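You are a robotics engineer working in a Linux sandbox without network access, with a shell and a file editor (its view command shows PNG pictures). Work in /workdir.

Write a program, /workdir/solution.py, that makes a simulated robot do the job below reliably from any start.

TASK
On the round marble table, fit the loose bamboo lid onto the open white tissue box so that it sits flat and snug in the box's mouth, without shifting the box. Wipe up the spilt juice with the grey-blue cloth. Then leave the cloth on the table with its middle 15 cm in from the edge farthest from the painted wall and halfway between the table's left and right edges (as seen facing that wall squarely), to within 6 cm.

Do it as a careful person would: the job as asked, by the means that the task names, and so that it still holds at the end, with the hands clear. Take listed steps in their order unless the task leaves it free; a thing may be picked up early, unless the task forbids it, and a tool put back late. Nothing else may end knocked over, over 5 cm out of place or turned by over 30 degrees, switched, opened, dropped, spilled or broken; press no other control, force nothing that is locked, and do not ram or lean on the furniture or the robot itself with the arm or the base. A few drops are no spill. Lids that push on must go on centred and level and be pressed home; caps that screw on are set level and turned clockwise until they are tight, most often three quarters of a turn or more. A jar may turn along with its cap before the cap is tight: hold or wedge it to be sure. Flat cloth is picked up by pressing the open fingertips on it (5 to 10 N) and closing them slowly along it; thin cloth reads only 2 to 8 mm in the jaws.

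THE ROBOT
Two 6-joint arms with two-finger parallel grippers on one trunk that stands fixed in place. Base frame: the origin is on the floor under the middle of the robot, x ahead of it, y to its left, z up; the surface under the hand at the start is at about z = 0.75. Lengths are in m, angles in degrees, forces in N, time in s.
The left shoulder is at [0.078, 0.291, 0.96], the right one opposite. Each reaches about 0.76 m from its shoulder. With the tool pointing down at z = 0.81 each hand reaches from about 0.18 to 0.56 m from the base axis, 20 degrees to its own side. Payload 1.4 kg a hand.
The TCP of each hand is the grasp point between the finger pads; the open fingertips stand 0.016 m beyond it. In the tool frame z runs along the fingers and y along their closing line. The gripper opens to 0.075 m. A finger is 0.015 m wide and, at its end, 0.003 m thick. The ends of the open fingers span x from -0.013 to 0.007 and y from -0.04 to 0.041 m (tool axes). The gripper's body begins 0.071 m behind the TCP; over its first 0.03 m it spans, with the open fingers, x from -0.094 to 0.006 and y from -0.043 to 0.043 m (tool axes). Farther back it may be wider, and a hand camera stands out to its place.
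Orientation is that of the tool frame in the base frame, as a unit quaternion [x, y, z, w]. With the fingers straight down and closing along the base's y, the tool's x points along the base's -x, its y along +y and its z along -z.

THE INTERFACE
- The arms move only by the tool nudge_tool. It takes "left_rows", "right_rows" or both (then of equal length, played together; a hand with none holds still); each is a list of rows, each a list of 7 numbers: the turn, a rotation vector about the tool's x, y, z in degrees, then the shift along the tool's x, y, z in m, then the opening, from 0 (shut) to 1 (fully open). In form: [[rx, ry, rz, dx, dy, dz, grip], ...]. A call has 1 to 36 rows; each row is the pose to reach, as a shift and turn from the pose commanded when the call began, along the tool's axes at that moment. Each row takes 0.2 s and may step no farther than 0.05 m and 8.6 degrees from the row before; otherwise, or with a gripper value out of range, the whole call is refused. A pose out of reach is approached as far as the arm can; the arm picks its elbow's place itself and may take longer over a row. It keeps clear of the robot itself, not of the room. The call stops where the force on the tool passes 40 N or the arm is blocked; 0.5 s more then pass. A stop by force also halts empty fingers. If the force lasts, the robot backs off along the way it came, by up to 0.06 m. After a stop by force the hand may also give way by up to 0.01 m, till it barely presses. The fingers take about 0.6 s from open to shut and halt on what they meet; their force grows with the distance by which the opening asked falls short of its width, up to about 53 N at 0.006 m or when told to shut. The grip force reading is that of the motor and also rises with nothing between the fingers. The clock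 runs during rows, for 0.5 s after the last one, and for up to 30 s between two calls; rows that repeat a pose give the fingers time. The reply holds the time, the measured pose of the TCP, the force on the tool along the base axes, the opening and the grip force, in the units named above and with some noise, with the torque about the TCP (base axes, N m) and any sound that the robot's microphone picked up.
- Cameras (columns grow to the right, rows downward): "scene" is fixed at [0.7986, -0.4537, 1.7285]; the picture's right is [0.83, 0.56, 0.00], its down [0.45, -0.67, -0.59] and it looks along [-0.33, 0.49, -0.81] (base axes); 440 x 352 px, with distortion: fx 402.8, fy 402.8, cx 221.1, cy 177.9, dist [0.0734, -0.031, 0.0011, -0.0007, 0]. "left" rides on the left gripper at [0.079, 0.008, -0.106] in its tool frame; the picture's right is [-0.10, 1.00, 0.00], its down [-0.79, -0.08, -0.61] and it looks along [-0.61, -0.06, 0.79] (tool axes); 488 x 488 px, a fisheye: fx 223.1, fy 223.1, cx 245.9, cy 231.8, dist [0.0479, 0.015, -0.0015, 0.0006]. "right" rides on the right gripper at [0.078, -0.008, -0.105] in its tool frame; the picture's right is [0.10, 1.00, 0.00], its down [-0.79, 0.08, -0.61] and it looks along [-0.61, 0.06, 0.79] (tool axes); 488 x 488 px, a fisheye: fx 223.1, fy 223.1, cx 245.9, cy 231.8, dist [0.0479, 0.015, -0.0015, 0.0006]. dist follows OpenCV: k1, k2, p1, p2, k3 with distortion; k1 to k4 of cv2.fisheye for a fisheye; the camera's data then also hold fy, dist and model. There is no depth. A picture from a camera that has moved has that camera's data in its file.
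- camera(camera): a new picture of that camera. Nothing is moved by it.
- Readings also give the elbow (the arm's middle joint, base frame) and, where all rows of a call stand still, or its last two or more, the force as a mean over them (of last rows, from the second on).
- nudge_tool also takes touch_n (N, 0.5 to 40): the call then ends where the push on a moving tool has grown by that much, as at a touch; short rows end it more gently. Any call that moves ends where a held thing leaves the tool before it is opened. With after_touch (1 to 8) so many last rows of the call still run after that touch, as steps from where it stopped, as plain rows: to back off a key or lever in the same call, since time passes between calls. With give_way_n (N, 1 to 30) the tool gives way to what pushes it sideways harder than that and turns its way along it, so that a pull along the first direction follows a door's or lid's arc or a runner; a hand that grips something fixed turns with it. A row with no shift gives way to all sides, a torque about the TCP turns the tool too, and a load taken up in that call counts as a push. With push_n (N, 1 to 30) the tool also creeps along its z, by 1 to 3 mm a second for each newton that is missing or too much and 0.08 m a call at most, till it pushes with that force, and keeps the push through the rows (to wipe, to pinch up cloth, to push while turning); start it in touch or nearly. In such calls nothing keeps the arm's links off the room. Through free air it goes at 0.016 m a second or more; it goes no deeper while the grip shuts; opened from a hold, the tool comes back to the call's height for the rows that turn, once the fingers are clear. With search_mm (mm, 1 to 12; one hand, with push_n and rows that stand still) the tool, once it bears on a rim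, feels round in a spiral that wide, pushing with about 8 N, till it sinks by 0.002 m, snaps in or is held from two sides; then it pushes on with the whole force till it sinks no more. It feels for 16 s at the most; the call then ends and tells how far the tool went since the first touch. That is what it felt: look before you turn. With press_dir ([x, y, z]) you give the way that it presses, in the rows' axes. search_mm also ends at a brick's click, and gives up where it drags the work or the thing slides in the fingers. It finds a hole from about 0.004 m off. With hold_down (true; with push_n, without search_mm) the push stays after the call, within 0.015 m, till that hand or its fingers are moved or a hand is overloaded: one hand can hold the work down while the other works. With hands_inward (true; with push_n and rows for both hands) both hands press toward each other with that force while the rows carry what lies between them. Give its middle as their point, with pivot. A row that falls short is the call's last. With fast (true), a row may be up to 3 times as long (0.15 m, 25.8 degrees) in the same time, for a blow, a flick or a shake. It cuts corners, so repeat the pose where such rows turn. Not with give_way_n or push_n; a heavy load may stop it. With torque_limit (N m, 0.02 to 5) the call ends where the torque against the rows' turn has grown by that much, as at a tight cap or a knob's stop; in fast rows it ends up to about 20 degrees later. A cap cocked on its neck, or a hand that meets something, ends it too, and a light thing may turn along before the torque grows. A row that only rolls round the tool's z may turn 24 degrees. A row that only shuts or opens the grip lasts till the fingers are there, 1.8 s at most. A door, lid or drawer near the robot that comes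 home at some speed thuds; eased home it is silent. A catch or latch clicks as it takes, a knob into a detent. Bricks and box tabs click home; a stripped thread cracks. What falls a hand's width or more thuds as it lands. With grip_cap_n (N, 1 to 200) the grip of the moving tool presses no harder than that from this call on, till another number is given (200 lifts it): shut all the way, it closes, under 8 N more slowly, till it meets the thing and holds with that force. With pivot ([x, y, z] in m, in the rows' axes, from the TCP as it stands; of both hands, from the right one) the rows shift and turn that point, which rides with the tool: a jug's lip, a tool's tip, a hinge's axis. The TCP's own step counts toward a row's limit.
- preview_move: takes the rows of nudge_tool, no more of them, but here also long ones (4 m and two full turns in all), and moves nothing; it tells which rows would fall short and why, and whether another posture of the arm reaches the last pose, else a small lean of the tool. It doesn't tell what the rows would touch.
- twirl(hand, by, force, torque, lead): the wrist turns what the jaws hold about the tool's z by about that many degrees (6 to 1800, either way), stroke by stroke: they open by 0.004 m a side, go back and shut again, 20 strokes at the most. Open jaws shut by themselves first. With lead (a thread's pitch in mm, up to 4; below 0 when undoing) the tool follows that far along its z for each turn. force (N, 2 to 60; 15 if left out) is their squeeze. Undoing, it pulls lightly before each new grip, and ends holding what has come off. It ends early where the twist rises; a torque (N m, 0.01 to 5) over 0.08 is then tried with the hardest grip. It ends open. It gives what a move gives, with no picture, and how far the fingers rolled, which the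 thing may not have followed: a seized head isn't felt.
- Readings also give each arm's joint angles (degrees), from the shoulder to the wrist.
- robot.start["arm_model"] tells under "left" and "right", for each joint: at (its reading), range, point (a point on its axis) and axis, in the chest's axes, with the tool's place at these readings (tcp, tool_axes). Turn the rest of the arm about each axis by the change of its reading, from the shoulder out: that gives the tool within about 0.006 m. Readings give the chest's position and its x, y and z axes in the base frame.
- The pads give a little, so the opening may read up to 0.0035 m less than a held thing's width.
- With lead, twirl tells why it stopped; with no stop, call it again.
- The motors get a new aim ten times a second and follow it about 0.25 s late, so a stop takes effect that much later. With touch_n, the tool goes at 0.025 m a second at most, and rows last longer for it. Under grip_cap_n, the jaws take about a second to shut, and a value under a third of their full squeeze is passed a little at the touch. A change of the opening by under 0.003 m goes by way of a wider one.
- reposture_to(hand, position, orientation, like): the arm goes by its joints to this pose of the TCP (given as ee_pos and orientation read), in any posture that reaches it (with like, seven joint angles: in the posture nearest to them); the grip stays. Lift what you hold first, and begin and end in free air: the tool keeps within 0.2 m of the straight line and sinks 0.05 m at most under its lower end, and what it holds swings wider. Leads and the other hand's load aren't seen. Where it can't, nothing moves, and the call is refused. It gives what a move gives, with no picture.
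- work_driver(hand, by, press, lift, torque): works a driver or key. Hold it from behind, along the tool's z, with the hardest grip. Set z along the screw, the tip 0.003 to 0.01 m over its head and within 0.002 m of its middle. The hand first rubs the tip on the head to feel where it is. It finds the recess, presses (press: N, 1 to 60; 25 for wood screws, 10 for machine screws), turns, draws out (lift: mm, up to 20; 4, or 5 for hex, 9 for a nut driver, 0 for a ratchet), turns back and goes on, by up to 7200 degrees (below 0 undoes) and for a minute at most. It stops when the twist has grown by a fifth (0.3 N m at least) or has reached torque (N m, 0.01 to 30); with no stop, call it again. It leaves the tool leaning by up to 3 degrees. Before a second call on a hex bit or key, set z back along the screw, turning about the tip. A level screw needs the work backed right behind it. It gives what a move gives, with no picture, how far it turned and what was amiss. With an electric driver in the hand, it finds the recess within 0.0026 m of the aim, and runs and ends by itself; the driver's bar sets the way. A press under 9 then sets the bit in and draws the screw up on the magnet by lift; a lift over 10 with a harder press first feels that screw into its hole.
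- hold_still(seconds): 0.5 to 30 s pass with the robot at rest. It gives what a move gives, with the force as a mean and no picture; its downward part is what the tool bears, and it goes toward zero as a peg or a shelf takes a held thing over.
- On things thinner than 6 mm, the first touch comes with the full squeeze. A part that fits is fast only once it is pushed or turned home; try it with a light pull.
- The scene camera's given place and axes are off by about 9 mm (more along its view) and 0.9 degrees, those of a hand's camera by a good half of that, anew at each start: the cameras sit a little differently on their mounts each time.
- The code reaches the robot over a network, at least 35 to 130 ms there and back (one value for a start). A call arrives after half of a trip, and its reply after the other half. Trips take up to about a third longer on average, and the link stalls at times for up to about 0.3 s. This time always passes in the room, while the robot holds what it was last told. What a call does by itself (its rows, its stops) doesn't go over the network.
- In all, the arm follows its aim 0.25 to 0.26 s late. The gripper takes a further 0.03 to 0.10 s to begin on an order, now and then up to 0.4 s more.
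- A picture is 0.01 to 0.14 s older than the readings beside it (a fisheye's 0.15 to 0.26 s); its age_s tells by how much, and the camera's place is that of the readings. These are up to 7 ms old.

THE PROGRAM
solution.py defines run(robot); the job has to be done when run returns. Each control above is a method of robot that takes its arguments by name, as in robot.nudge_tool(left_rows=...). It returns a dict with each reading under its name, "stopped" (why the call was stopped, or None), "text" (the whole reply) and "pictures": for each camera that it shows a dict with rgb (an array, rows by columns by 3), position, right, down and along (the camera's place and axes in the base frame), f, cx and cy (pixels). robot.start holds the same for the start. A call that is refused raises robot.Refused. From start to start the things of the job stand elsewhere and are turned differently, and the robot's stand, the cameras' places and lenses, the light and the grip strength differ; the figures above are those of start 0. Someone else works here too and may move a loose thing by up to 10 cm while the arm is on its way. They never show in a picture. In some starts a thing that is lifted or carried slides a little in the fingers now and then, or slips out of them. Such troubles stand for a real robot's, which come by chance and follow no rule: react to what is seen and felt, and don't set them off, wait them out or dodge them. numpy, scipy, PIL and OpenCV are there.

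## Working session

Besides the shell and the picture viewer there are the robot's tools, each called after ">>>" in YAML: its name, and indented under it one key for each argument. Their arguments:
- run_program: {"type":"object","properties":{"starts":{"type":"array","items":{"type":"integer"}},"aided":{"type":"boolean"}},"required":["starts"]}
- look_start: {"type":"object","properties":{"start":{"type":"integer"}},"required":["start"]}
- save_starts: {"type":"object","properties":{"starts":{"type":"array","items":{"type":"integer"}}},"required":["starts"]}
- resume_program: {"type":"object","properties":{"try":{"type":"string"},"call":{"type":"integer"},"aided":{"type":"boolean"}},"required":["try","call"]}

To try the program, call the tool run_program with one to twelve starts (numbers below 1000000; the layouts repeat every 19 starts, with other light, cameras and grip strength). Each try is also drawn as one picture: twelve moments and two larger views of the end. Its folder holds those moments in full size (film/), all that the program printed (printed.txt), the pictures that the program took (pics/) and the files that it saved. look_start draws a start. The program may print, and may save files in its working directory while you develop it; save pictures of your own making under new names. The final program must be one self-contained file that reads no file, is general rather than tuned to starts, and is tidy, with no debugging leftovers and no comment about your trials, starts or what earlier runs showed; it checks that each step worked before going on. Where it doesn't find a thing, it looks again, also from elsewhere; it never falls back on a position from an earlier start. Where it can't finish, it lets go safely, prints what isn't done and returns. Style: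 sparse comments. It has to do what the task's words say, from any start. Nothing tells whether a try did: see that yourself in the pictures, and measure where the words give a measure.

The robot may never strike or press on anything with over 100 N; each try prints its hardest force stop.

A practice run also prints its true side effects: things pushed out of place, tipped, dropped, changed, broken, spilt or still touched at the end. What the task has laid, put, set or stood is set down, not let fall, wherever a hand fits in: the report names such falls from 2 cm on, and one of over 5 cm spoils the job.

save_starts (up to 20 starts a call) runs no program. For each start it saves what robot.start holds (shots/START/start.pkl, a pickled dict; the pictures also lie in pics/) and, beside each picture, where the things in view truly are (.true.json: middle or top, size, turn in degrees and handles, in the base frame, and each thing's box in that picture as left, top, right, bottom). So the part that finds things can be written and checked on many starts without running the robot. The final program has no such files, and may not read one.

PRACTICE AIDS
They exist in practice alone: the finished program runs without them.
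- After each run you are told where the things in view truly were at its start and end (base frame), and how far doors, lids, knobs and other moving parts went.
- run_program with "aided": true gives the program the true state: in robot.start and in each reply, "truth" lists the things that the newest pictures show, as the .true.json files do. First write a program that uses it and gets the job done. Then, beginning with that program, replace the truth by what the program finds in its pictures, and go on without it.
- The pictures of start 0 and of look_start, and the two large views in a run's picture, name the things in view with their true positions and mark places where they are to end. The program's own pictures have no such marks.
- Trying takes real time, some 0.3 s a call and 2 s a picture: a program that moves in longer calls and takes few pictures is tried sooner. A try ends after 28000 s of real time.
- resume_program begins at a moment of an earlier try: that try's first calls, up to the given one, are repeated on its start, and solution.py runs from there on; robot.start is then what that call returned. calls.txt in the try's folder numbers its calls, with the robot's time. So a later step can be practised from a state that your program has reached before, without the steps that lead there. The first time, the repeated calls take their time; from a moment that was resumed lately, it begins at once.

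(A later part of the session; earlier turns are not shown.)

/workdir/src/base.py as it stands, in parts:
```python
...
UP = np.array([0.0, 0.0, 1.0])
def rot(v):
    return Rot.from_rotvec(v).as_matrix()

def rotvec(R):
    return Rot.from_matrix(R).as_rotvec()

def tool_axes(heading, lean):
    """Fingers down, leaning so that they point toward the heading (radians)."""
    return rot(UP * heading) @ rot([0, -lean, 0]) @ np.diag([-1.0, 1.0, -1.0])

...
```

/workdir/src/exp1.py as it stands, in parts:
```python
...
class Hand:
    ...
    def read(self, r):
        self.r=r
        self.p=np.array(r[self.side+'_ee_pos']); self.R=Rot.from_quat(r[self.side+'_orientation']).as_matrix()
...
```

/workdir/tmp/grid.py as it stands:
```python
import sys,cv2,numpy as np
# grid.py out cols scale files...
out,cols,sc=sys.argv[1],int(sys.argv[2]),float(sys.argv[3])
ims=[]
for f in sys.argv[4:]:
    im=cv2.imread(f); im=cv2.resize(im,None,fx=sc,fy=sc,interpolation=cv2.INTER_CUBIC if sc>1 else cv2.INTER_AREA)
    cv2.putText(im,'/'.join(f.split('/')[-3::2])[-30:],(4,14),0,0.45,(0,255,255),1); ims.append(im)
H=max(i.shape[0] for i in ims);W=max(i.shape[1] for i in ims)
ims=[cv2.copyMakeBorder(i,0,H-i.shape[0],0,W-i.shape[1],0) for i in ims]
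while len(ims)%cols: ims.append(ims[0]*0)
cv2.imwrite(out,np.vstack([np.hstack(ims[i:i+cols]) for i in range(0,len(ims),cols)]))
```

View /workdir/tmp/z.png

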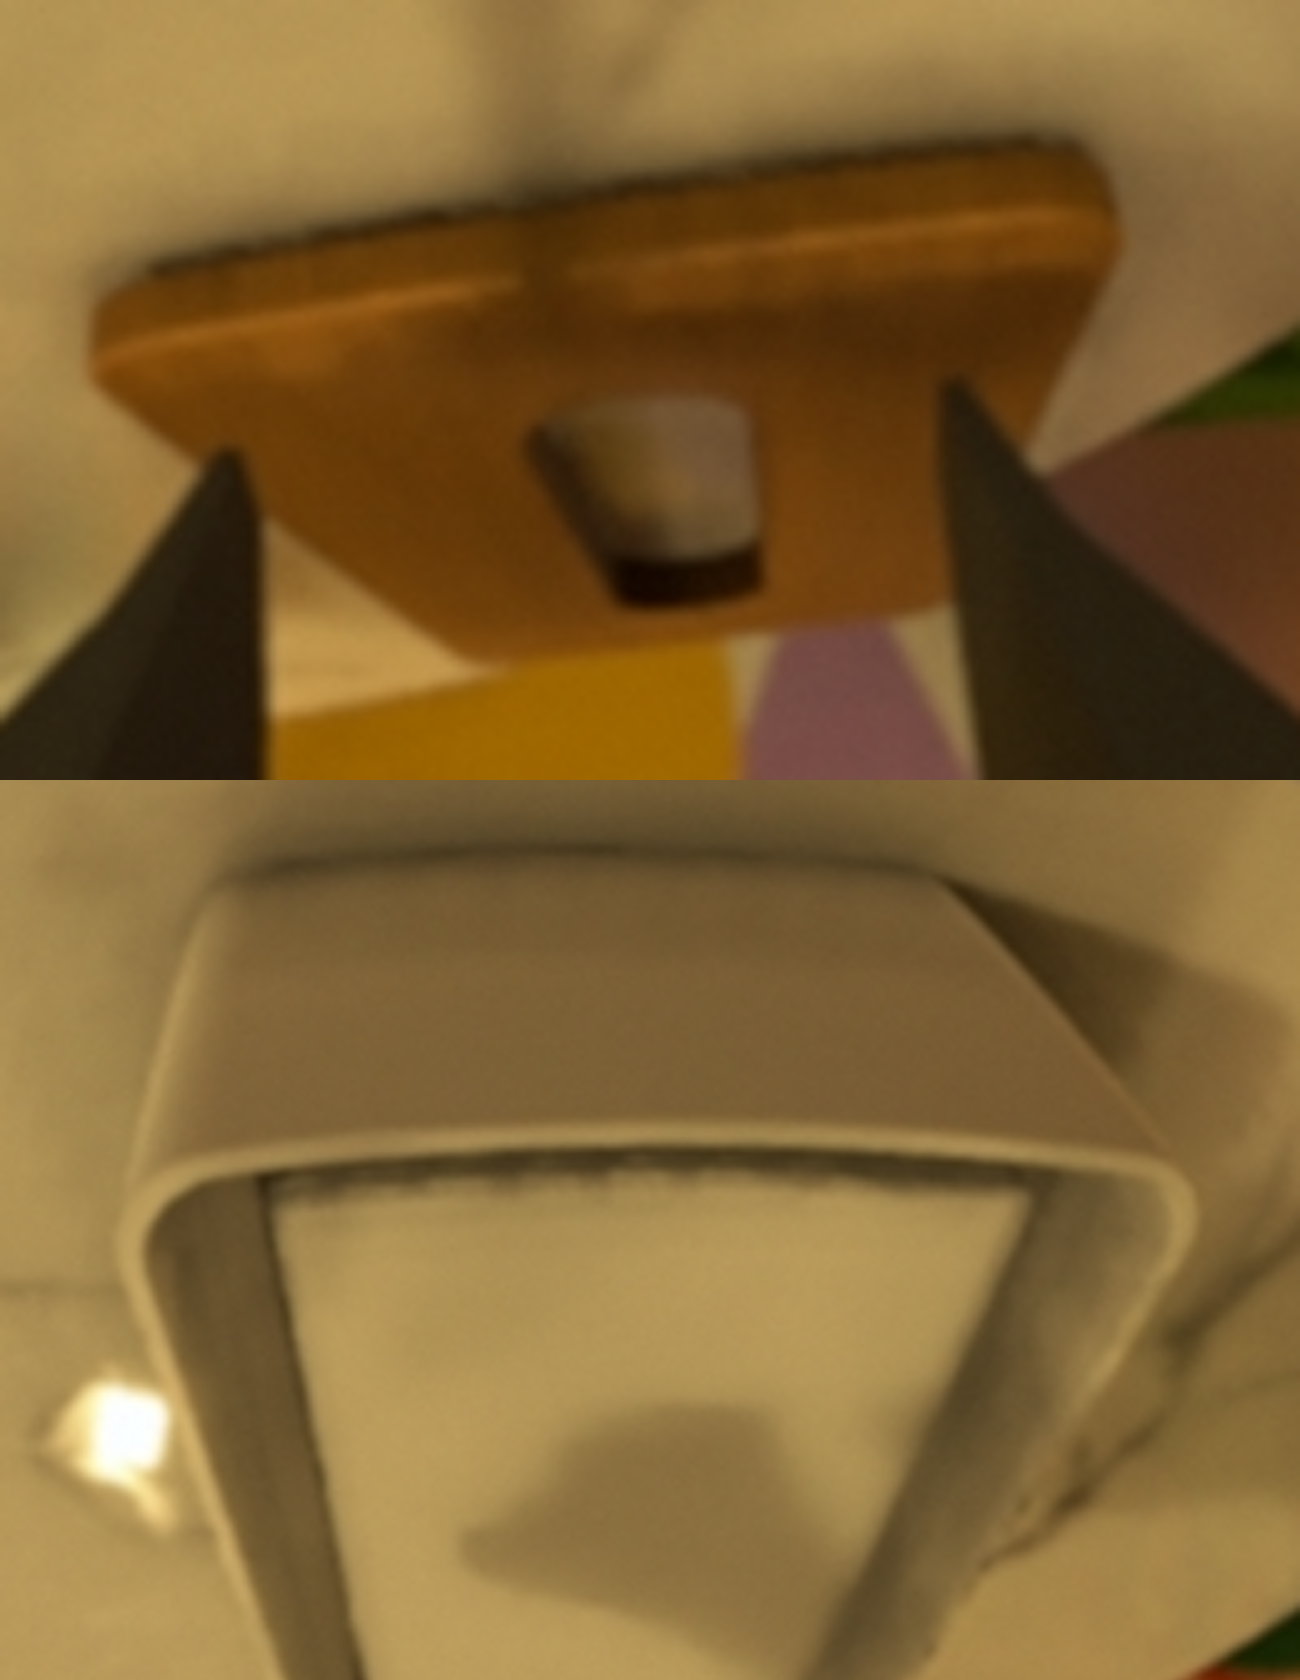

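```bash
cd /workdir; cat > src/cam.py <<'E'

class View:
    def __init__(self, pic):
        self.rgb = np.asarray(pic["rgb"])
        self.p = np.array(pic["position"], float)
        self.R = Rot.from_matrix(np.array([pic["right"], pic["down"], pic["along"]], float).T).as_matrix()
        self.f = np.array([pic["f"], pic.get("fy", pic["f"])], float)
        self.c = np.array([pic["cx"], pic["cy"]], float)
        self.k = np.array(pic.get("dist", np.zeros(5)), float)
        self.fisheye = pic.get("model") == "fisheye"

    def pixels(self, c):
        k = self.k
        if self.fisheye:
            r = np.hypot(c[..., 0], c[..., 1]) + 1e-12
            t = np.arctan2(r, c[..., 2])
            s = t * t
            d = t * (1 + s * (k[0] + s * (k[1] + s * (k[2] + s * k[3]))))
            xy = c[..., :2] * (d / r)[..., None]
        else:
            z = np.maximum(c[..., 2], 1e-3)
            x, y = c[..., 0] / z, c[..., 1] / z
            s = np.minimum(x * x + y * y, 1.5)
            g = 1 + s * (k[0] + s * (k[1] + s * k[4]))
            xy = np.stack([x * g + 2 * k[2] * x * y + k[3] * (s + 2 * x * x),
                           y * g + k[2] * (s + 2 * y * y) + 2 * k[3] * x * y], -1)
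        return xy * self.f + self.c

    def project(self, P):
        return self.pixels((np.asarray(P) - self.p) @ self.R)

    def rays(self, uv):
        xy = (np.asarray(uv, float).reshape(-1, 2) - self.c) / self.f
        if self.fisheye:
            d = np.hypot(*xy.T) + 1e-12
            t = np.linspace(0, 1.7, 400)
            t = np.interp(d, t * (1 + np.polyval(np.r_[self.k[3::-1], 0], t * t)), t)
            c = np.c_[xy * (np.sin(t) / d)[:, None], np.cos(t)]
        else:
            c = np.c_[cv2.undistortPoints(xy[:, None], np.eye(3), self.k)[:, 0], np.ones(len(xy))]
            c /= np.linalg.norm(c, axis=1)[:, None]
        return c @ self.R.T

    def on_plane(self, uv, z):
        d = self.rays(uv)
        return self.p + d * ((z - self.p[2]) / np.minimum(d[:, 2], -1e-3))[:, None]

def rounded(length, width, radius, spacing=0.004):
    """Points and outward normals round a rounded rectangle."""
    a, b = length / 2 - radius, width / 2 - radius
    pts, nrm = [], []
    corners = [(a, b), (-a, b), (-a, -b), (a, -b)]
    for i, c in enumerate(corners):
        n = max(2, int(round(np.pi / 2 * radius / spacing)))
        for t in (i + (np.arange(n) + 0.5) / n) * np.pi / 2:
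            nrm.append((np.cos(t), np.sin(t), 0))
            pts.append((*c, 0))
        c, e = np.array(c), np.array(corners[(i + 1) % 4])
        n = int(round(np.linalg.norm(e - c) / spacing))
        t = (i + 1) * np.pi / 2
        for s in (np.arange(n) + 0.5) / max(n, 1):
            nrm.append((np.cos(t), np.sin(t), 0))
            pts.append((*(c + s * (e - c)), 0))
    nrm = np.array(nrm)
    return np.array(pts) + radius * nrm, nrm
E
cat > tmp/util.py <<'E'
import json,glob,pickle,sys,os
import numpy as np,cv2
np.set_printoptions(precision=4,suppress=True,linewidth=200)
def loadpic(f):
    d=json.load(open(f[:-4]+'.json')); d['rgb']=cv2.imread(f)[:,:,::-1].copy(); return d
def draw(v,sets,sc=2,crop=None,gamma=1):
    im=cv2.resize(v.rgb[:,:,::-1],None,fx=sc,fy=sc,interpolation=cv2.INTER_CUBIC)
    if gamma!=1: im=(255*(im/255.)**gamma).astype(np.uint8)
    im=np.ascontiguousarray(im)
    for uv,col in sets:
        for x,y in (np.asarray(uv)+0.5)*sc-0.5:
            if abs(x)<1e4 and abs(y)<1e4: cv2.circle(im,(int(round(x*4)),int(round(y*4))),3,col,-1,cv2.LINE_AA,2)
    if crop is not None:
        x0,y0,x1,y1=[max(0,int(c*sc)) for c in crop]; im=im[y0:y1,x0:x1]
    return im
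def grid(ims,cols,out='tmp/g.png'):
    H=max(i.shape[0] for i in ims);W=max(i.shape[1] for i in ims)
    ims=[cv2.copyMakeBorder(i,0,H-i.shape[0],0,W-i.shape[1],0) for i in ims]
    while len(ims)%cols: ims.append(ims[0]*0)
    cv2.imwrite(out,np.vstack([np.hstack(ims[i:i+cols]) for i in range(0,len(ims),cols)]))
def truth(i):
    T={}
    for c in ['scene','left','right']:
        for t in json.load(open(f'shots/{i}/pics/000_{c}.true.json'))['things']: T[t['name']]=t
    return T
E
cat > tmp/a.py <<'E'
exec(open('src/base.py').read());exec(open('src/cam.py').read());exec(open('tmp/util.py').read())
T=truth(0); ims=[]
for f in ['004_left','006_left','011_left','015_left','019_left','023_scene']:
    v=View(loadpic(f'runs/002_start0/pics/{f}.png'))
    P=rounded(.226,.126,.012)[0]; P=np.r_[P,rounded(.118,.03,.0149)[0]]
    A=P@rot(UP*np.radians(46)).T+[.479,.371,.763]
    B=rounded(.222,.123,.012)[0]@rot(UP*np.radians(-45)).T+[.63,.148,.832]
    t=np.linspace(0,6.28,200); C=np.c_[np.cos(t),np.sin(t),0*t]*0.4+[.568,.073,.75]
    ims.append(draw(v,[(v.project(A),(0,255,0)),(v.project(B),(255,0,0)),(v.project(C),(0,0,255))],1.3))
grid(ims,3)
E
python3 tmp/a.py
```

```text
(no output)
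```

View /workdir/tmp/g.png

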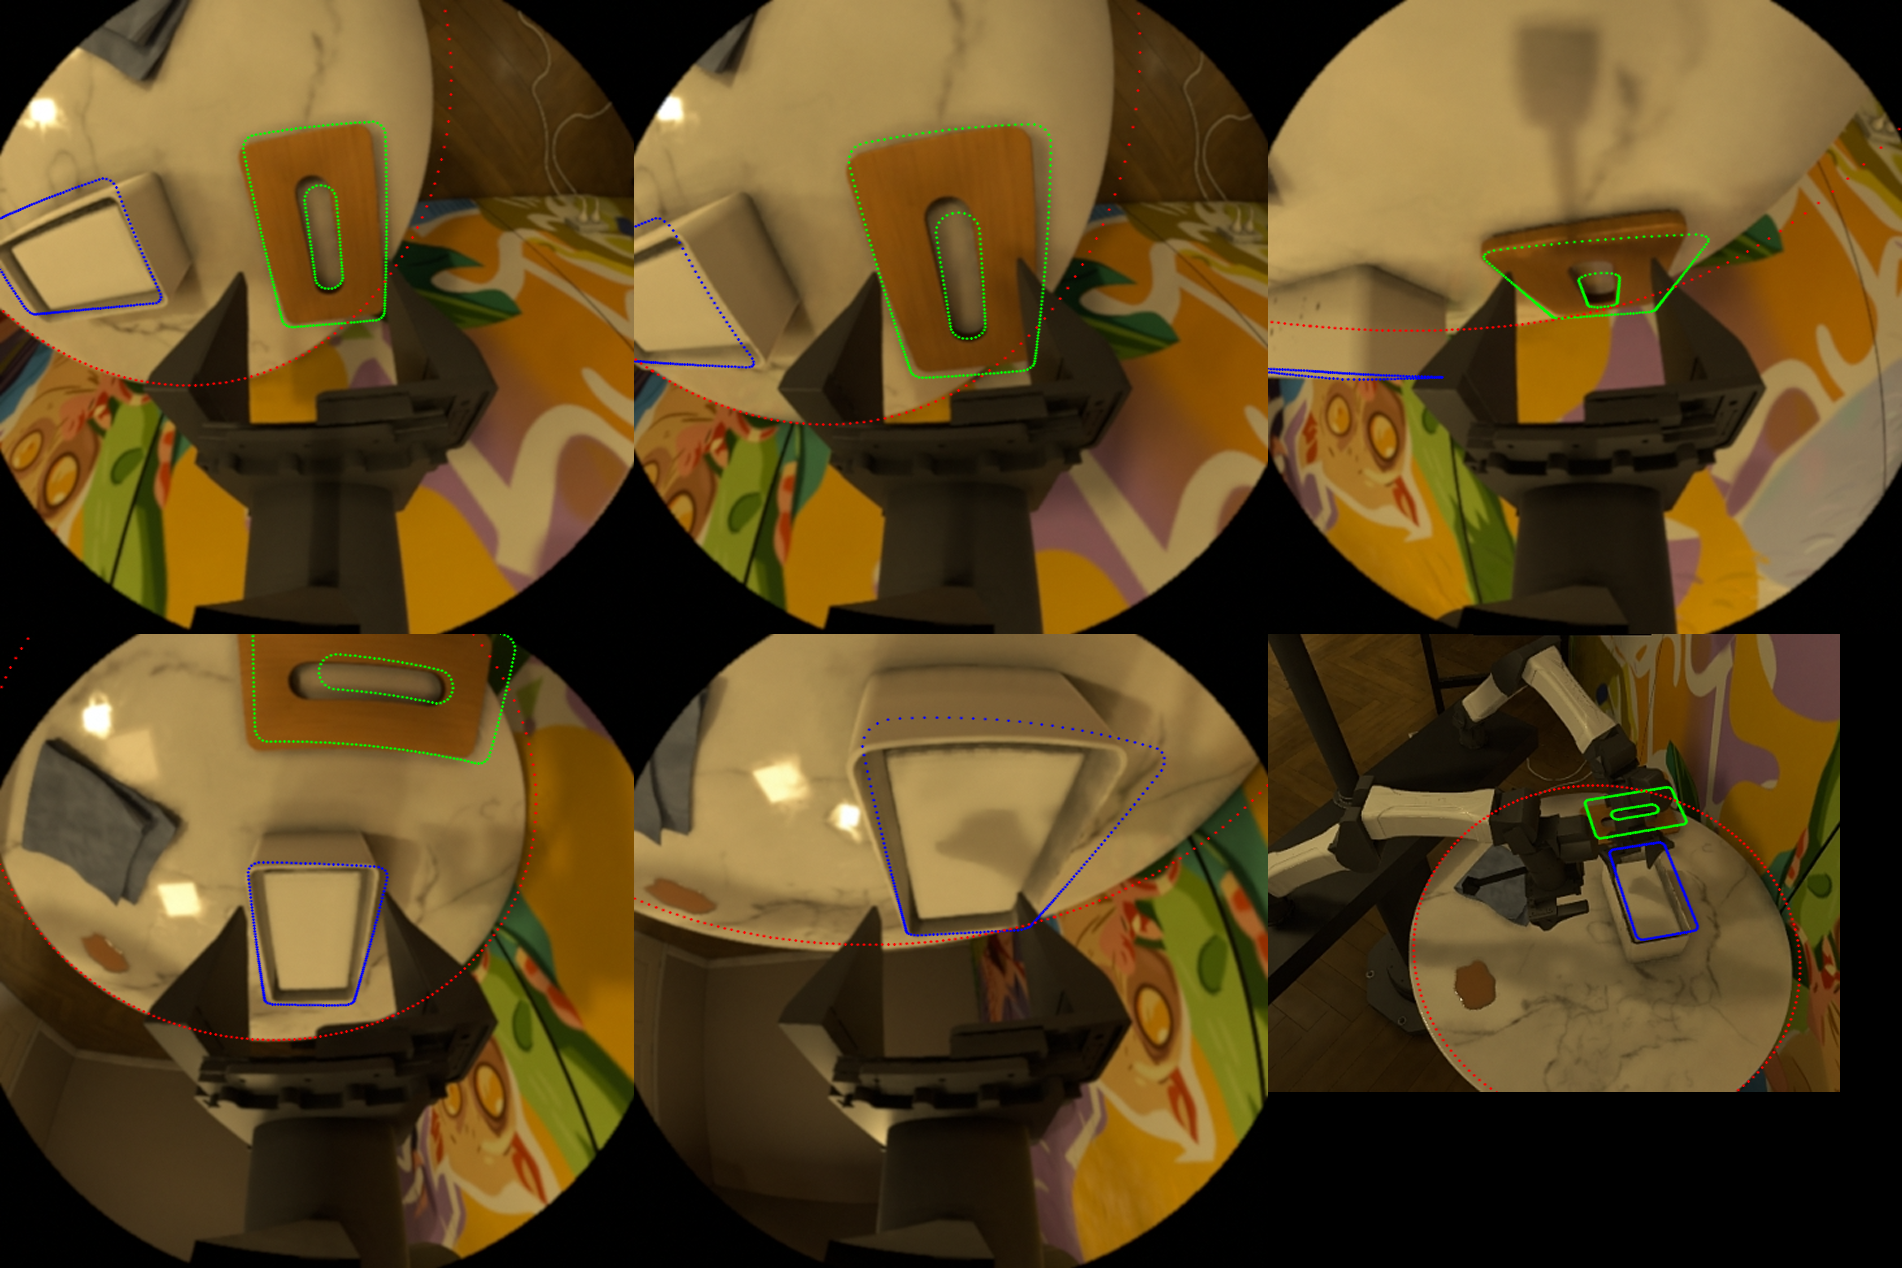

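```bash
cd /workdir; cat > src/exph.py <<'E'
import pickle
LOG=[]
class Hand:
    def __init__(self, robot, side):
        self.robot, self.side = robot, side
        self.read(robot.start)
        self.cp, self.cR, self.grip = self.p.copy(), self.R.copy(), 1.0
    def read(self, r):
        self.r=r
        self.p=np.array(r[self.side+'_ee_pos']); self.R=Rot.from_quat(r[self.side+'_orientation']).as_matrix()
    def go(self,p=None,R=None,grip=None,step=0.03,hold=2,**kw):
        p=self.cp if p is None else np.array(p,float)
        R=self.cR if R is None else R
        g=self.grip if grip is None else grip
        d=self.cR.T@(p-self.cp); w=np.degrees(rotvec(self.cR.T@R))
        n=int(max(1,np.ceil(np.linalg.norm(d)/step),np.ceil(np.linalg.norm(w)/6)))
        rows=[list(map(float,np.r_[w*k/n,d*k/n,g])) for k in range(1,n+1)]
        rows+=[rows[-1]]*hold
        r=self.robot.nudge_tool(**{self.side+'_rows':rows},**kw)
        self.cp,self.cR,self.grip=p,R,g
        self.read(r); LOG.append(dict(r,cp=p,cR=R,side=self.side))
        extra=[l for l in r['text'].split('\n') if not l.startswith(('left_','right_','chest','time')) and 'joints allow' not in l]
        print(self.side,'go',p.round(4),'err mm',((self.p-p)*1000).round(1),'deg',np.degrees(rotvec(self.R@R.T)).round(2),'F',r[self.side+'_contact_force'],'op',r[self.side+'_opening'],r[self.side+'_finger_force'],r['stopped'],extra)
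        if r['stopped'] or 'out of reach' in r['text']:
            self.cp,self.cR=self.p.copy(),self.R.copy()
        return r
def snap(robot,c):
    r=robot.camera(camera=c); LOG.append(r)
    print('snap',c,[ (t['centre'],t['yaw'],t['tilt'],t['foot_top_z']) for t in r.get('truth',[]) if t['name'] in('bamboo lid','tissue box')])
    return r
E
cat > src/exp2.py <<'E'
def run(robot):
    T={t['name']:t for t in robot.start['truth']}
    L=Hand(robot,'left'); Rr=Hand(robot,'right')
    r=Rr.go([0.3,-0.25,1.0],tool_axes(0,0))
    lid=np.array(T['bamboo lid']['centre']); y=np.radians(T['bamboo lid']['yaw'])
    u=np.array([np.cos(y),np.sin(y),0]);v=np.cross(UP,u)
    R=tool_axes(y,np.radians(35))
    g=lid-0.025*u-0.039*v; g[2]=0.767
    L.go(g+[0,0,0.1],R); snap(robot,'left')
    L.go(g+[0,0,0.03],R); snap(robot,'left')
    L.go(g+[0,0,-0.015],R,step=0.003,touch_n=4); snap(robot,'left')
    L.go(L.cp+[0,0,0.003]); snap(robot,'left')
    L.go(grip=0,hold=5); snap(robot,'left')
    L.go(L.cp+[0,0,0.15]); snap(robot,'left')
    box=np.array(T['mouth']['top']); y=-np.pi/4
    u=np.array([np.cos(y),np.sin(y),0]);v=np.cross(UP,u)
    R=tool_axes(y,np.radians(35))
    g=box-0.025*u-0.039*v
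    L.go(g+[0,0,0.12],R); snap(robot,'left')
    Rr.go([0.45,-0.1,0.95],tool_axes(0.8,0.5))
    Rr.go([0.53,0.0,0.86],tool_axes(0.8,0.75)); snap(robot,'right')
    L.go(g+[0,0,0.08],R); snap(robot,'left');snap(robot,'right')
    L.go(g+[0,0,0.05],R); snap(robot,'left');snap(robot,'right');snap(robot,'scene')
    g=g+[0,0,0.06]
    for ax in np.eye(3):
        for s in [8,4,0,-4,-8,-4,0]:
            L.go(g+ax*s/1000)
    for ax in np.eye(3):
        for s in [3,0,-3,0]:
            L.go(g,rot(ax*np.radians(s))@R)
    pickle.dump(LOG,open('log.pkl','wb'))
E
cat src/base.py src/exph.py src/exp2.py > solution.py
```

```text
(no output)
```

>>> run_program:
  starts: [0]
  aided: true

```text
start 0: the program ran to its end; ended at 69 s after 58 calls; force stops 0; side effects: none; picture: runs/003_start0/film.png
truly, at the start (base frame, m): bamboo lid middle [0.479, 0.371, 0.756], turned 46.0 degrees; mouth top [0.63, 0.148, 0.827], turned -45.0 degrees; microfibre cloth middle [0.338, 0.052, 0.757], its own corners [[0.42, -0.021, 0.772], [0.443, -0.016, 0.753], [0.441, -0.018, 0.757], [0.416, -0.021, 0.757]], 26% lying open; round marble table top [0.568, 0.073, 0.75], turned -45.0 degrees; tissue middle [0.628, 0.146, 0.818], its own corners [[0.532, 0.182, 0.818], [0.665, 0.051, 0.818], [0.665, 0.051, 0.819], [0.532, 0.182, 0.819]], 55% lying open; tissue stack middle [0.63, 0.148, 0.786], turned -45.0 degrees; tissue box middle [0.63, 0.148, 0.791], turned -45.0 degrees
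truly, at the end (base frame, m): bamboo lid middle [0.488, 0.282, 0.756], turned 55.0 degrees; mouth top [0.63, 0.148, 0.827], turned -45.0 degrees; microfibre cloth middle [0.338, 0.052, 0.757], its own corners [[0.42, -0.021, 0.772], [0.443, -0.016, 0.753], [0.441, -0.018, 0.757], [0.416, -0.021, 0.757]], 26% lying open; round marble table top [0.568, 0.073, 0.75], turned -45.0 degrees; tissue middle [0.628, 0.146, 0.818], its own corners [[0.532, 0.182, 0.818], [0.665, 0.051, 0.818], [0.665, 0.051, 0.819], [0.532, 0.182, 0.819]], 55% lying open; tissue stack middle [0.63, 0.148, 0.786], turned -45.0 degrees; tissue box middle [0.63, 0.148, 0.791], turned -45.0 degrees
r mm [ 1.4 -1.3  3.1] deg [-0.34 -0.55 -0.05] F [-2.5, 0.5, -0.2] op 0.0001 37.8 None []
left go [0.5847 0.1381 0.887 ] err mm [ 2.1 -2.7  3.2] deg [-0.25 -0.55  0.12] F [0.5, -0.6, 0.8] op 0.0001 37.7 None []
left go [0.5847 0.1381 0.895 ] err mm [-1.2 -1.8 -3.6] deg [-0.04  0.26  0.08] F [-5.7, 0.9, -1.2] op 0.0001 38.2 None []
left go [0.5847 0.1381 0.891 ] err mm [-0.  -1.6  0.8] deg [-0.02  0.02  0.14] F [0.0, 0.0, 0.2] op 0.0001 38.4 None []
left go [0.5847 0.1381 0.887 ] err mm [-0.4 -1.6  1.2] deg [-0.02  0.02  0.14] F [0.5, -1.0, 0.8] op 0.0001 37.7 None []
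left go [0.5847 0.1381 0.883 ] err mm [ 0.6 -1.5  3.7] deg [-0.18 -0.07  0.08] F [1.7, -0.4, 1.5] op 0.0001 37.6 None []
left go [0.5847 0.1381 0.879 ] err mm [ 0.1 -1.5  4.5] deg [-0.18 -0.07  0.08] F [0.3, 0.0, 0.7] op 0.0001 37.3 None []
left go [0.5847 0.1381 0.883 ] err mm [-0.4 -1.5  0.5] deg [-0.07 -0.11  0.11] F [-4.0, 0.6, -0.7] op 0.0001 38.4 None []
left go [0.5847 0.1381 0.887 ] err mm [-0.5 -1.5 -1.2] deg [-0.02  0.02  0.14] F [-6.1, 0.8, -0.9] op 0.0001 37.6 None []
left go [0.5847 0.1381 0.887 ] err mm [1.7 1.1 4.6] deg [-0.71 -0.4   0.49] F [-3.8, 2.3, -0.4] op 0.0001 38.2 None []
left go [0.5847 0.1381 0.887 ] err mm [-0.  -0.6 -1.4] deg [ 0.45  0.02 -0.14] F [3.1, -1.1, 0.1] op 0.0001 37.7 None []
left go [0.5847 0.1381 0.887 ] err mm [-0.5  0.5 -6. ] deg [ 0.49  0.74 -0.13] F [8.6, -1.9, -0.5] op 0.0001 37.6 None []
left go [0.5847 0.1381 0.887 ] err mm [-0.5  2.7 -1.8] deg [-0.3   0.76  0.29] F [-2.5, 1.2, -0.8] op 0.0001 37.8 None []
left go [0.5847 0.1381 0.887 ] err mm [1.9 0.6 5.8] deg [-0.07 -0.92  0.08] F [-7.7, 1.1, -0.7] op 0.0001 37.9 None []
left go [0.5847 0.1381 0.887 ] err mm [-0.9  2.  -9. ] deg [0.15 1.09 0.14] F [6.7, -1.4, 1.1] op 0.0001 38.1 None []
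left go [0.5847 0.1381 0.887 ] err mm [-1.6  1.6 -7.2] deg [0.06 1.42 0.22] F [5.0, 0.2, -0.5] op 0.0001 37.9 None []
left go [0.5847 0.1381 0.887 ] err mm [1.5 0.7 7.3] deg [-0.16 -0.98  0.08] F [-6.6, 1.2, -0.6] op 0.0001 37.6 None []
left go [0.5847 0.1381 0.887 ] err mm [1.3 1.1 3.6] deg [-0.11 -0.43 -0.29] F [-1.1, 0.5, -0.9] op 0.0001 37.5 None []
left go [0.5847 0.1381 0.887 ] err mm [-0.3  1.   3.1] deg [ 0.06 -0.09  0.56] F [-5.7, 1.6, -0.5] op 0.0001 38.1 None []
left go [0.5847 0.1381 0.887 ] err mm [ 0.4 -0.5  3.3] deg [ 0.   -0.37  0.44] F [-7.1, 0.4, -1.0] op 0.0001 37.8 None []
left go [0.5847 0.1381 0.887 ] err mm [ 0.5 -0.3 -0.2] deg [-0.01  0.06 -0.29] F [3.8, -1.2, 0.9] op 0.0001 37.7 None []
```

```bash
cd /workdir; cut -c1-230 runs/003_start0/printed.txt | head -52;  python3 tmp/grid.py tmp/g.png 4 0.8 $(ls runs/003_start0/pics/*.png | grep -v 000_ | head -8)
```

```text
right go [ 0.3  -0.25  1.  ] err mm [-0.9  0.3 -1.5] deg [-0.34  0.34 -0.11] F [2.7, 1.4, 1.2] op 0.0751 0.1 None []
left go [0.4897 0.3259 0.867 ] err mm [-0.9 -2.4  0.5] deg [-0.37  0.29 -0.67] F [-2.3, 0.0, 1.4] op 0.075 0.0 None []
snap left [([0.479, 0.371, 0.756], 46.0, 0, [0.75, 0.763]), ([0.63, 0.148, 0.791], -45.0, 0, [0.75, 0.832])]
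left go [0.4897 0.3259 0.797 ] err mm [ 2.6 -2.2  5.1] deg [-0.46 -0.14 -0.63] F [0.7, 0.0, 2.5] op 0.075 0.0 None []
snap left [([0.488, 0.282, 0.756], 55.0, 0, [0.75, 0.763]), ([0.63, 0.148, 0.791], -45.0, 0, [0.75, 0.832])]
left go [0.4897 0.3259 0.752 ] err mm [ 4.3 -2.6 28.5] deg [-0.35 -0.76 -0.55] F [-0.6, -0.5, -0.3] op 0.075 0.0 stopped in row 10 (left hand): the force on the tool changed by as much as was asked; the commanded pose now lies on 
snap left [([0.488, 0.282, 0.756], 55.0, 0, [0.75, 0.763]), ([0.63, 0.148, 0.791], -45.0, 0, [0.75, 0.832])]
left go [0.494  0.3233 0.7835] err mm [ 0.   0.3 -2.8] deg [0. 0. 0.] F [-0.8, -0.2, -0.9] op 0.075 0.1 None []
snap left [([0.488, 0.282, 0.756], 55.0, 0, [0.75, 0.763]), ([0.63, 0.148, 0.791], -45.0, 0, [0.75, 0.832])]
left go [0.494  0.3233 0.7835] err mm [ 0.   0.4 -2.8] deg [0. 0. 0.] F [2.1, -0.9, -1.5] op 0.0001 38.0 None []
snap left [([0.488, 0.282, 0.756], 55.0, 0, [0.75, 0.763]), ([0.63, 0.148, 0.791], -45.0, 0, [0.75, 0.832])]
left go [0.494  0.3233 0.9335] err mm [-2.7  0.8 -7.1] deg [-0.04  0.65  0.04] F [-0.6, 0.9, -2.2] op 0.0001 38.0 None []
snap left [([0.488, 0.282, 0.756], 55.0, 0, [0.75, 0.763]), ([0.63, 0.148, 0.791], -45.0, 0, [0.75, 0.832])]
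left go [0.5847 0.1381 0.947 ] err mm [-0.4  3.1  3.6] deg [-0.02 -0.18  0.68] F [-7.9, 1.6, -3.2] op 0.0001 37.3 None []
snap left [([0.488, 0.282, 0.756], 55.0, 0, [0.75, 0.763]), ([0.63, 0.148, 0.791], -45.0, 0, [0.75, 0.832])]
right go [ 0.45 -0.1   0.95] err mm [-3.6 -3.  -3.6] deg [-0.44  0.54 -0.88] F [-2.8, -2.3, 0.0] op 0.0751 0.0 None []
right go [0.53 0.   0.86] err mm [-2.4 -5.1 -2.2] deg [-0.74  0.68 -0.08] F [-3.8, -3.8, 0.5] op 0.0751 0.0 None []
snap right [([0.488, 0.282, 0.756], 55.0, 0, [0.75, 0.763]), ([0.63, 0.148, 0.791], -45.0, 0, [0.75, 0.832])]
left go [0.5847 0.1381 0.907 ] err mm [1.5 2.2 6.5] deg [-0.07 -0.31  0.65] F [-0.1, 0.5, 1.6] op 0.0001 38.4 None []
snap left [([0.488, 0.282, 0.756], 55.0, 0, [0.75, 0.763]), ([0.63, 0.148, 0.791], -45.0, 0, [0.75, 0.832])]
snap right [([0.488, 0.282, 0.756], 55.0, 0, [0.75, 0.763]), ([0.63, 0.148, 0.791], -45.0, 0, [0.75, 0.832])]
left go [0.5847 0.1381 0.877 ] err mm [2.  2.  4.8] deg [ 0.   -0.23  0.53] F [0.5, -0.5, 2.0] op 0.0001 37.4 None []
snap left [([0.488, 0.282, 0.756], 55.0, 0, [0.75, 0.763]), ([0.63, 0.148, 0.791], -45.0, 0, [0.75, 0.832])]
snap right [([0.488, 0.282, 0.756], 55.0, 0, [0.75, 0.763]), ([0.63, 0.148, 0.791], -45.0, 0, [0.75, 0.832])]
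snap scene [([0.488, 0.282, 0.756], 55.0, 0, [0.75, 0.763]), ([0.63, 0.148, 0.791], -45.0, 0, [0.75, 0.832])]
left go [0.5927 0.1381 0.887 ] err mm [-0.7  1.6  2.8] deg [-0.01 -0.34  0.44] F [-7.1, 1.6, -1.5] op 0.0001 37.5 None []
left go [0.5887 0.1381 0.887 ] err mm [ 0.7  1.4 -1. ] deg [0.03 0.04 0.42] F [3.8, 0.0, -0.6] op 0.0001 37.6 None []
left go [0.5847 0.1381 0.887 ] err mm [ -2.    2.8 -10.1] deg [0.43 1.28 0.36] F [6.5, -1.9, 0.6] op 0.0001 37.8 None []
left go [0.5807 0.1381 0.887 ] err mm [-1.4  3.3 -6.8] deg [0.29 0.95 0.36] F [6.4, -1.2, 1.9] op 0.0001 37.7 None []
left go [0.5767 0.1381 0.887 ] err mm [-1.3  3.8 -8.4] deg [0.37 1.15 0.34] F [5.8, -1.5, -0.7] op 0.0001 38.2 None []
left go [0.5807 0.1381 0.887 ] err mm [-2.8  3.2 -5.1] deg [0.25 0.57 0.39] F [-2.0, 0.8, -0.3] op 0.0001 37.6 None []
left go [0.5847 0.1381 0.887 ] err mm [-0.8  2.   3. ] deg [ 0.01 -0.39  0.3 ] F [-6.3, 0.7, -1.7] op 0.0001 37.9 None []
left go [0.5847 0.1461 0.887 ] err mm [ 0.5 -1.4  2.5] deg [ 0.1  -0.54  0.25] F [-4.6, 0.1, -0.4] op 0.0001 37.9 None []
left go [0.5847 0.1421 0.887 ] err mm [0.2 0.8 2.3] deg [ 0.02 -0.55  0.07] F [-7.4, 1.7, -0.4] op 0.0001 37.3 None []
left go [0.5847 0.1381 0.887 ] err mm [-0.3  2.8  2.4] deg [-0.01 -0.42 -0.07] F [-7.3, 0.6, -0.8] op 0.0001 38.0 None []
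left go [0.5847 0.1341 0.887 ] err mm [0.3 1.5 3.4] deg [-0.17 -0.62 -0.22] F [-6.5, 1.9, -1.6] op 0.0001 37.1 None []
left go [0.5847 0.1301 0.887 ] err mm [0.8 0.8 3.3] deg [-0.37 -0.54 -0.29] F [-6.8, 1.7, -1.6] op 0.0001 38.0 None []
left go [0.5847 0.1341 0.887 ] err mm [ 1.4 -1.3  3.1] deg [-0.34 -0.55 -0.05] F [-2.5, 0.5, -0.2] op 0.0001 37.8 None []
left go [0.5847 0.1381 0.887 ] err mm [ 2.1 -2.7  3.2] deg [-0.25 -0.55  0.12] F [0.5, -0.6, 0.8] op 0.0001 37.7 None []
left go [0.5847 0.1381 0.895 ] err mm [-1.2 -1.8 -3.6] deg [-0.04  0.26  0.08] F [-5.7, 0.9, -1.2] op 0.0001 38.2 None []
left go [0.5847 0.1381 0.891 ] err mm [-0.  -1.6  0.8] deg [-0.02  0.02  0.14] F [0.0, 0.0, 0.2] op 0.0001 38.4 None []
left go [0.5847 0.1381 0.887 ] err mm [-0.4 -1.6  1.2] deg [-0.02  0.02  0.14] F [0.5, -1.0, 0.8] op 0.0001 37.7 None []
left go [0.5847 0.1381 0.883 ] err mm [ 0.6 -1.5  3.7] deg [-0.18 -0.07  0.08] F [1.7, -0.4, 1.5] op 0.0001 37.6 None []
left go [0.5847 0.1381 0.879 ] err mm [ 0.1 -1.5  4.5] deg [-0.18 -0.07  0.08] F [0.3, 0.0, 0.7] op 0.0001 37.3 None []
left go [0.5847 0.1381 0.883 ] err mm [-0.4 -1.5  0.5] deg [-0.07 -0.11  0.11] F [-4.0, 0.6, -0.7] op 0.0001 38.4 None []
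left go [0.5847 0.1381 0.887 ] err mm [-0.5 -1.5 -1.2] deg [-0.02  0.02  0.14] F [-6.1, 0.8, -0.9] op 0.0001 37.6 None []
left go [0.5847 0.1381 0.887 ] err mm [1.7 1.1 4.6] deg [-0.71 -0.4   0.49] F [-3.8, 2.3, -0.4] op 0.0001 38.2 None []
left go [0.5847 0.1381 0.887 ] err mm [-0.  -0.6 -1.4] deg [ 0.45  0.02 -0.14] F [3.1, -1.1, 0.1] op 0.0001 37.7 None []
left go [0.5847 0.1381 0.887 ] err mm [-0.5  0.5 -6. ] deg [ 0.49  0.74 -0.13] F [8.6, -1.9, -0.5] op 0.0001 37.6 None []
left go [0.5847 0.1381 0.887 ] err mm [-0.5  2.7 -1.8] deg [-0.3   0.76  0.29] F [-2.5, 1.2, -0.8] op 0.0001 37.8 None []
left go [0.5847 0.1381 0.887 ] err mm [1.9 0.6 5.8] deg [-0.07 -0.92  0.08] F [-7.7, 1.1, -0.7] op 0.0001 37.9 None []
left go [0.5847 0.1381 0.887 ] err mm [-0.9  2.  -9. ] deg [0.15 1.09 0.14] F [6.7, -1.4, 1.1] op 0.0001 38.1 None []
```

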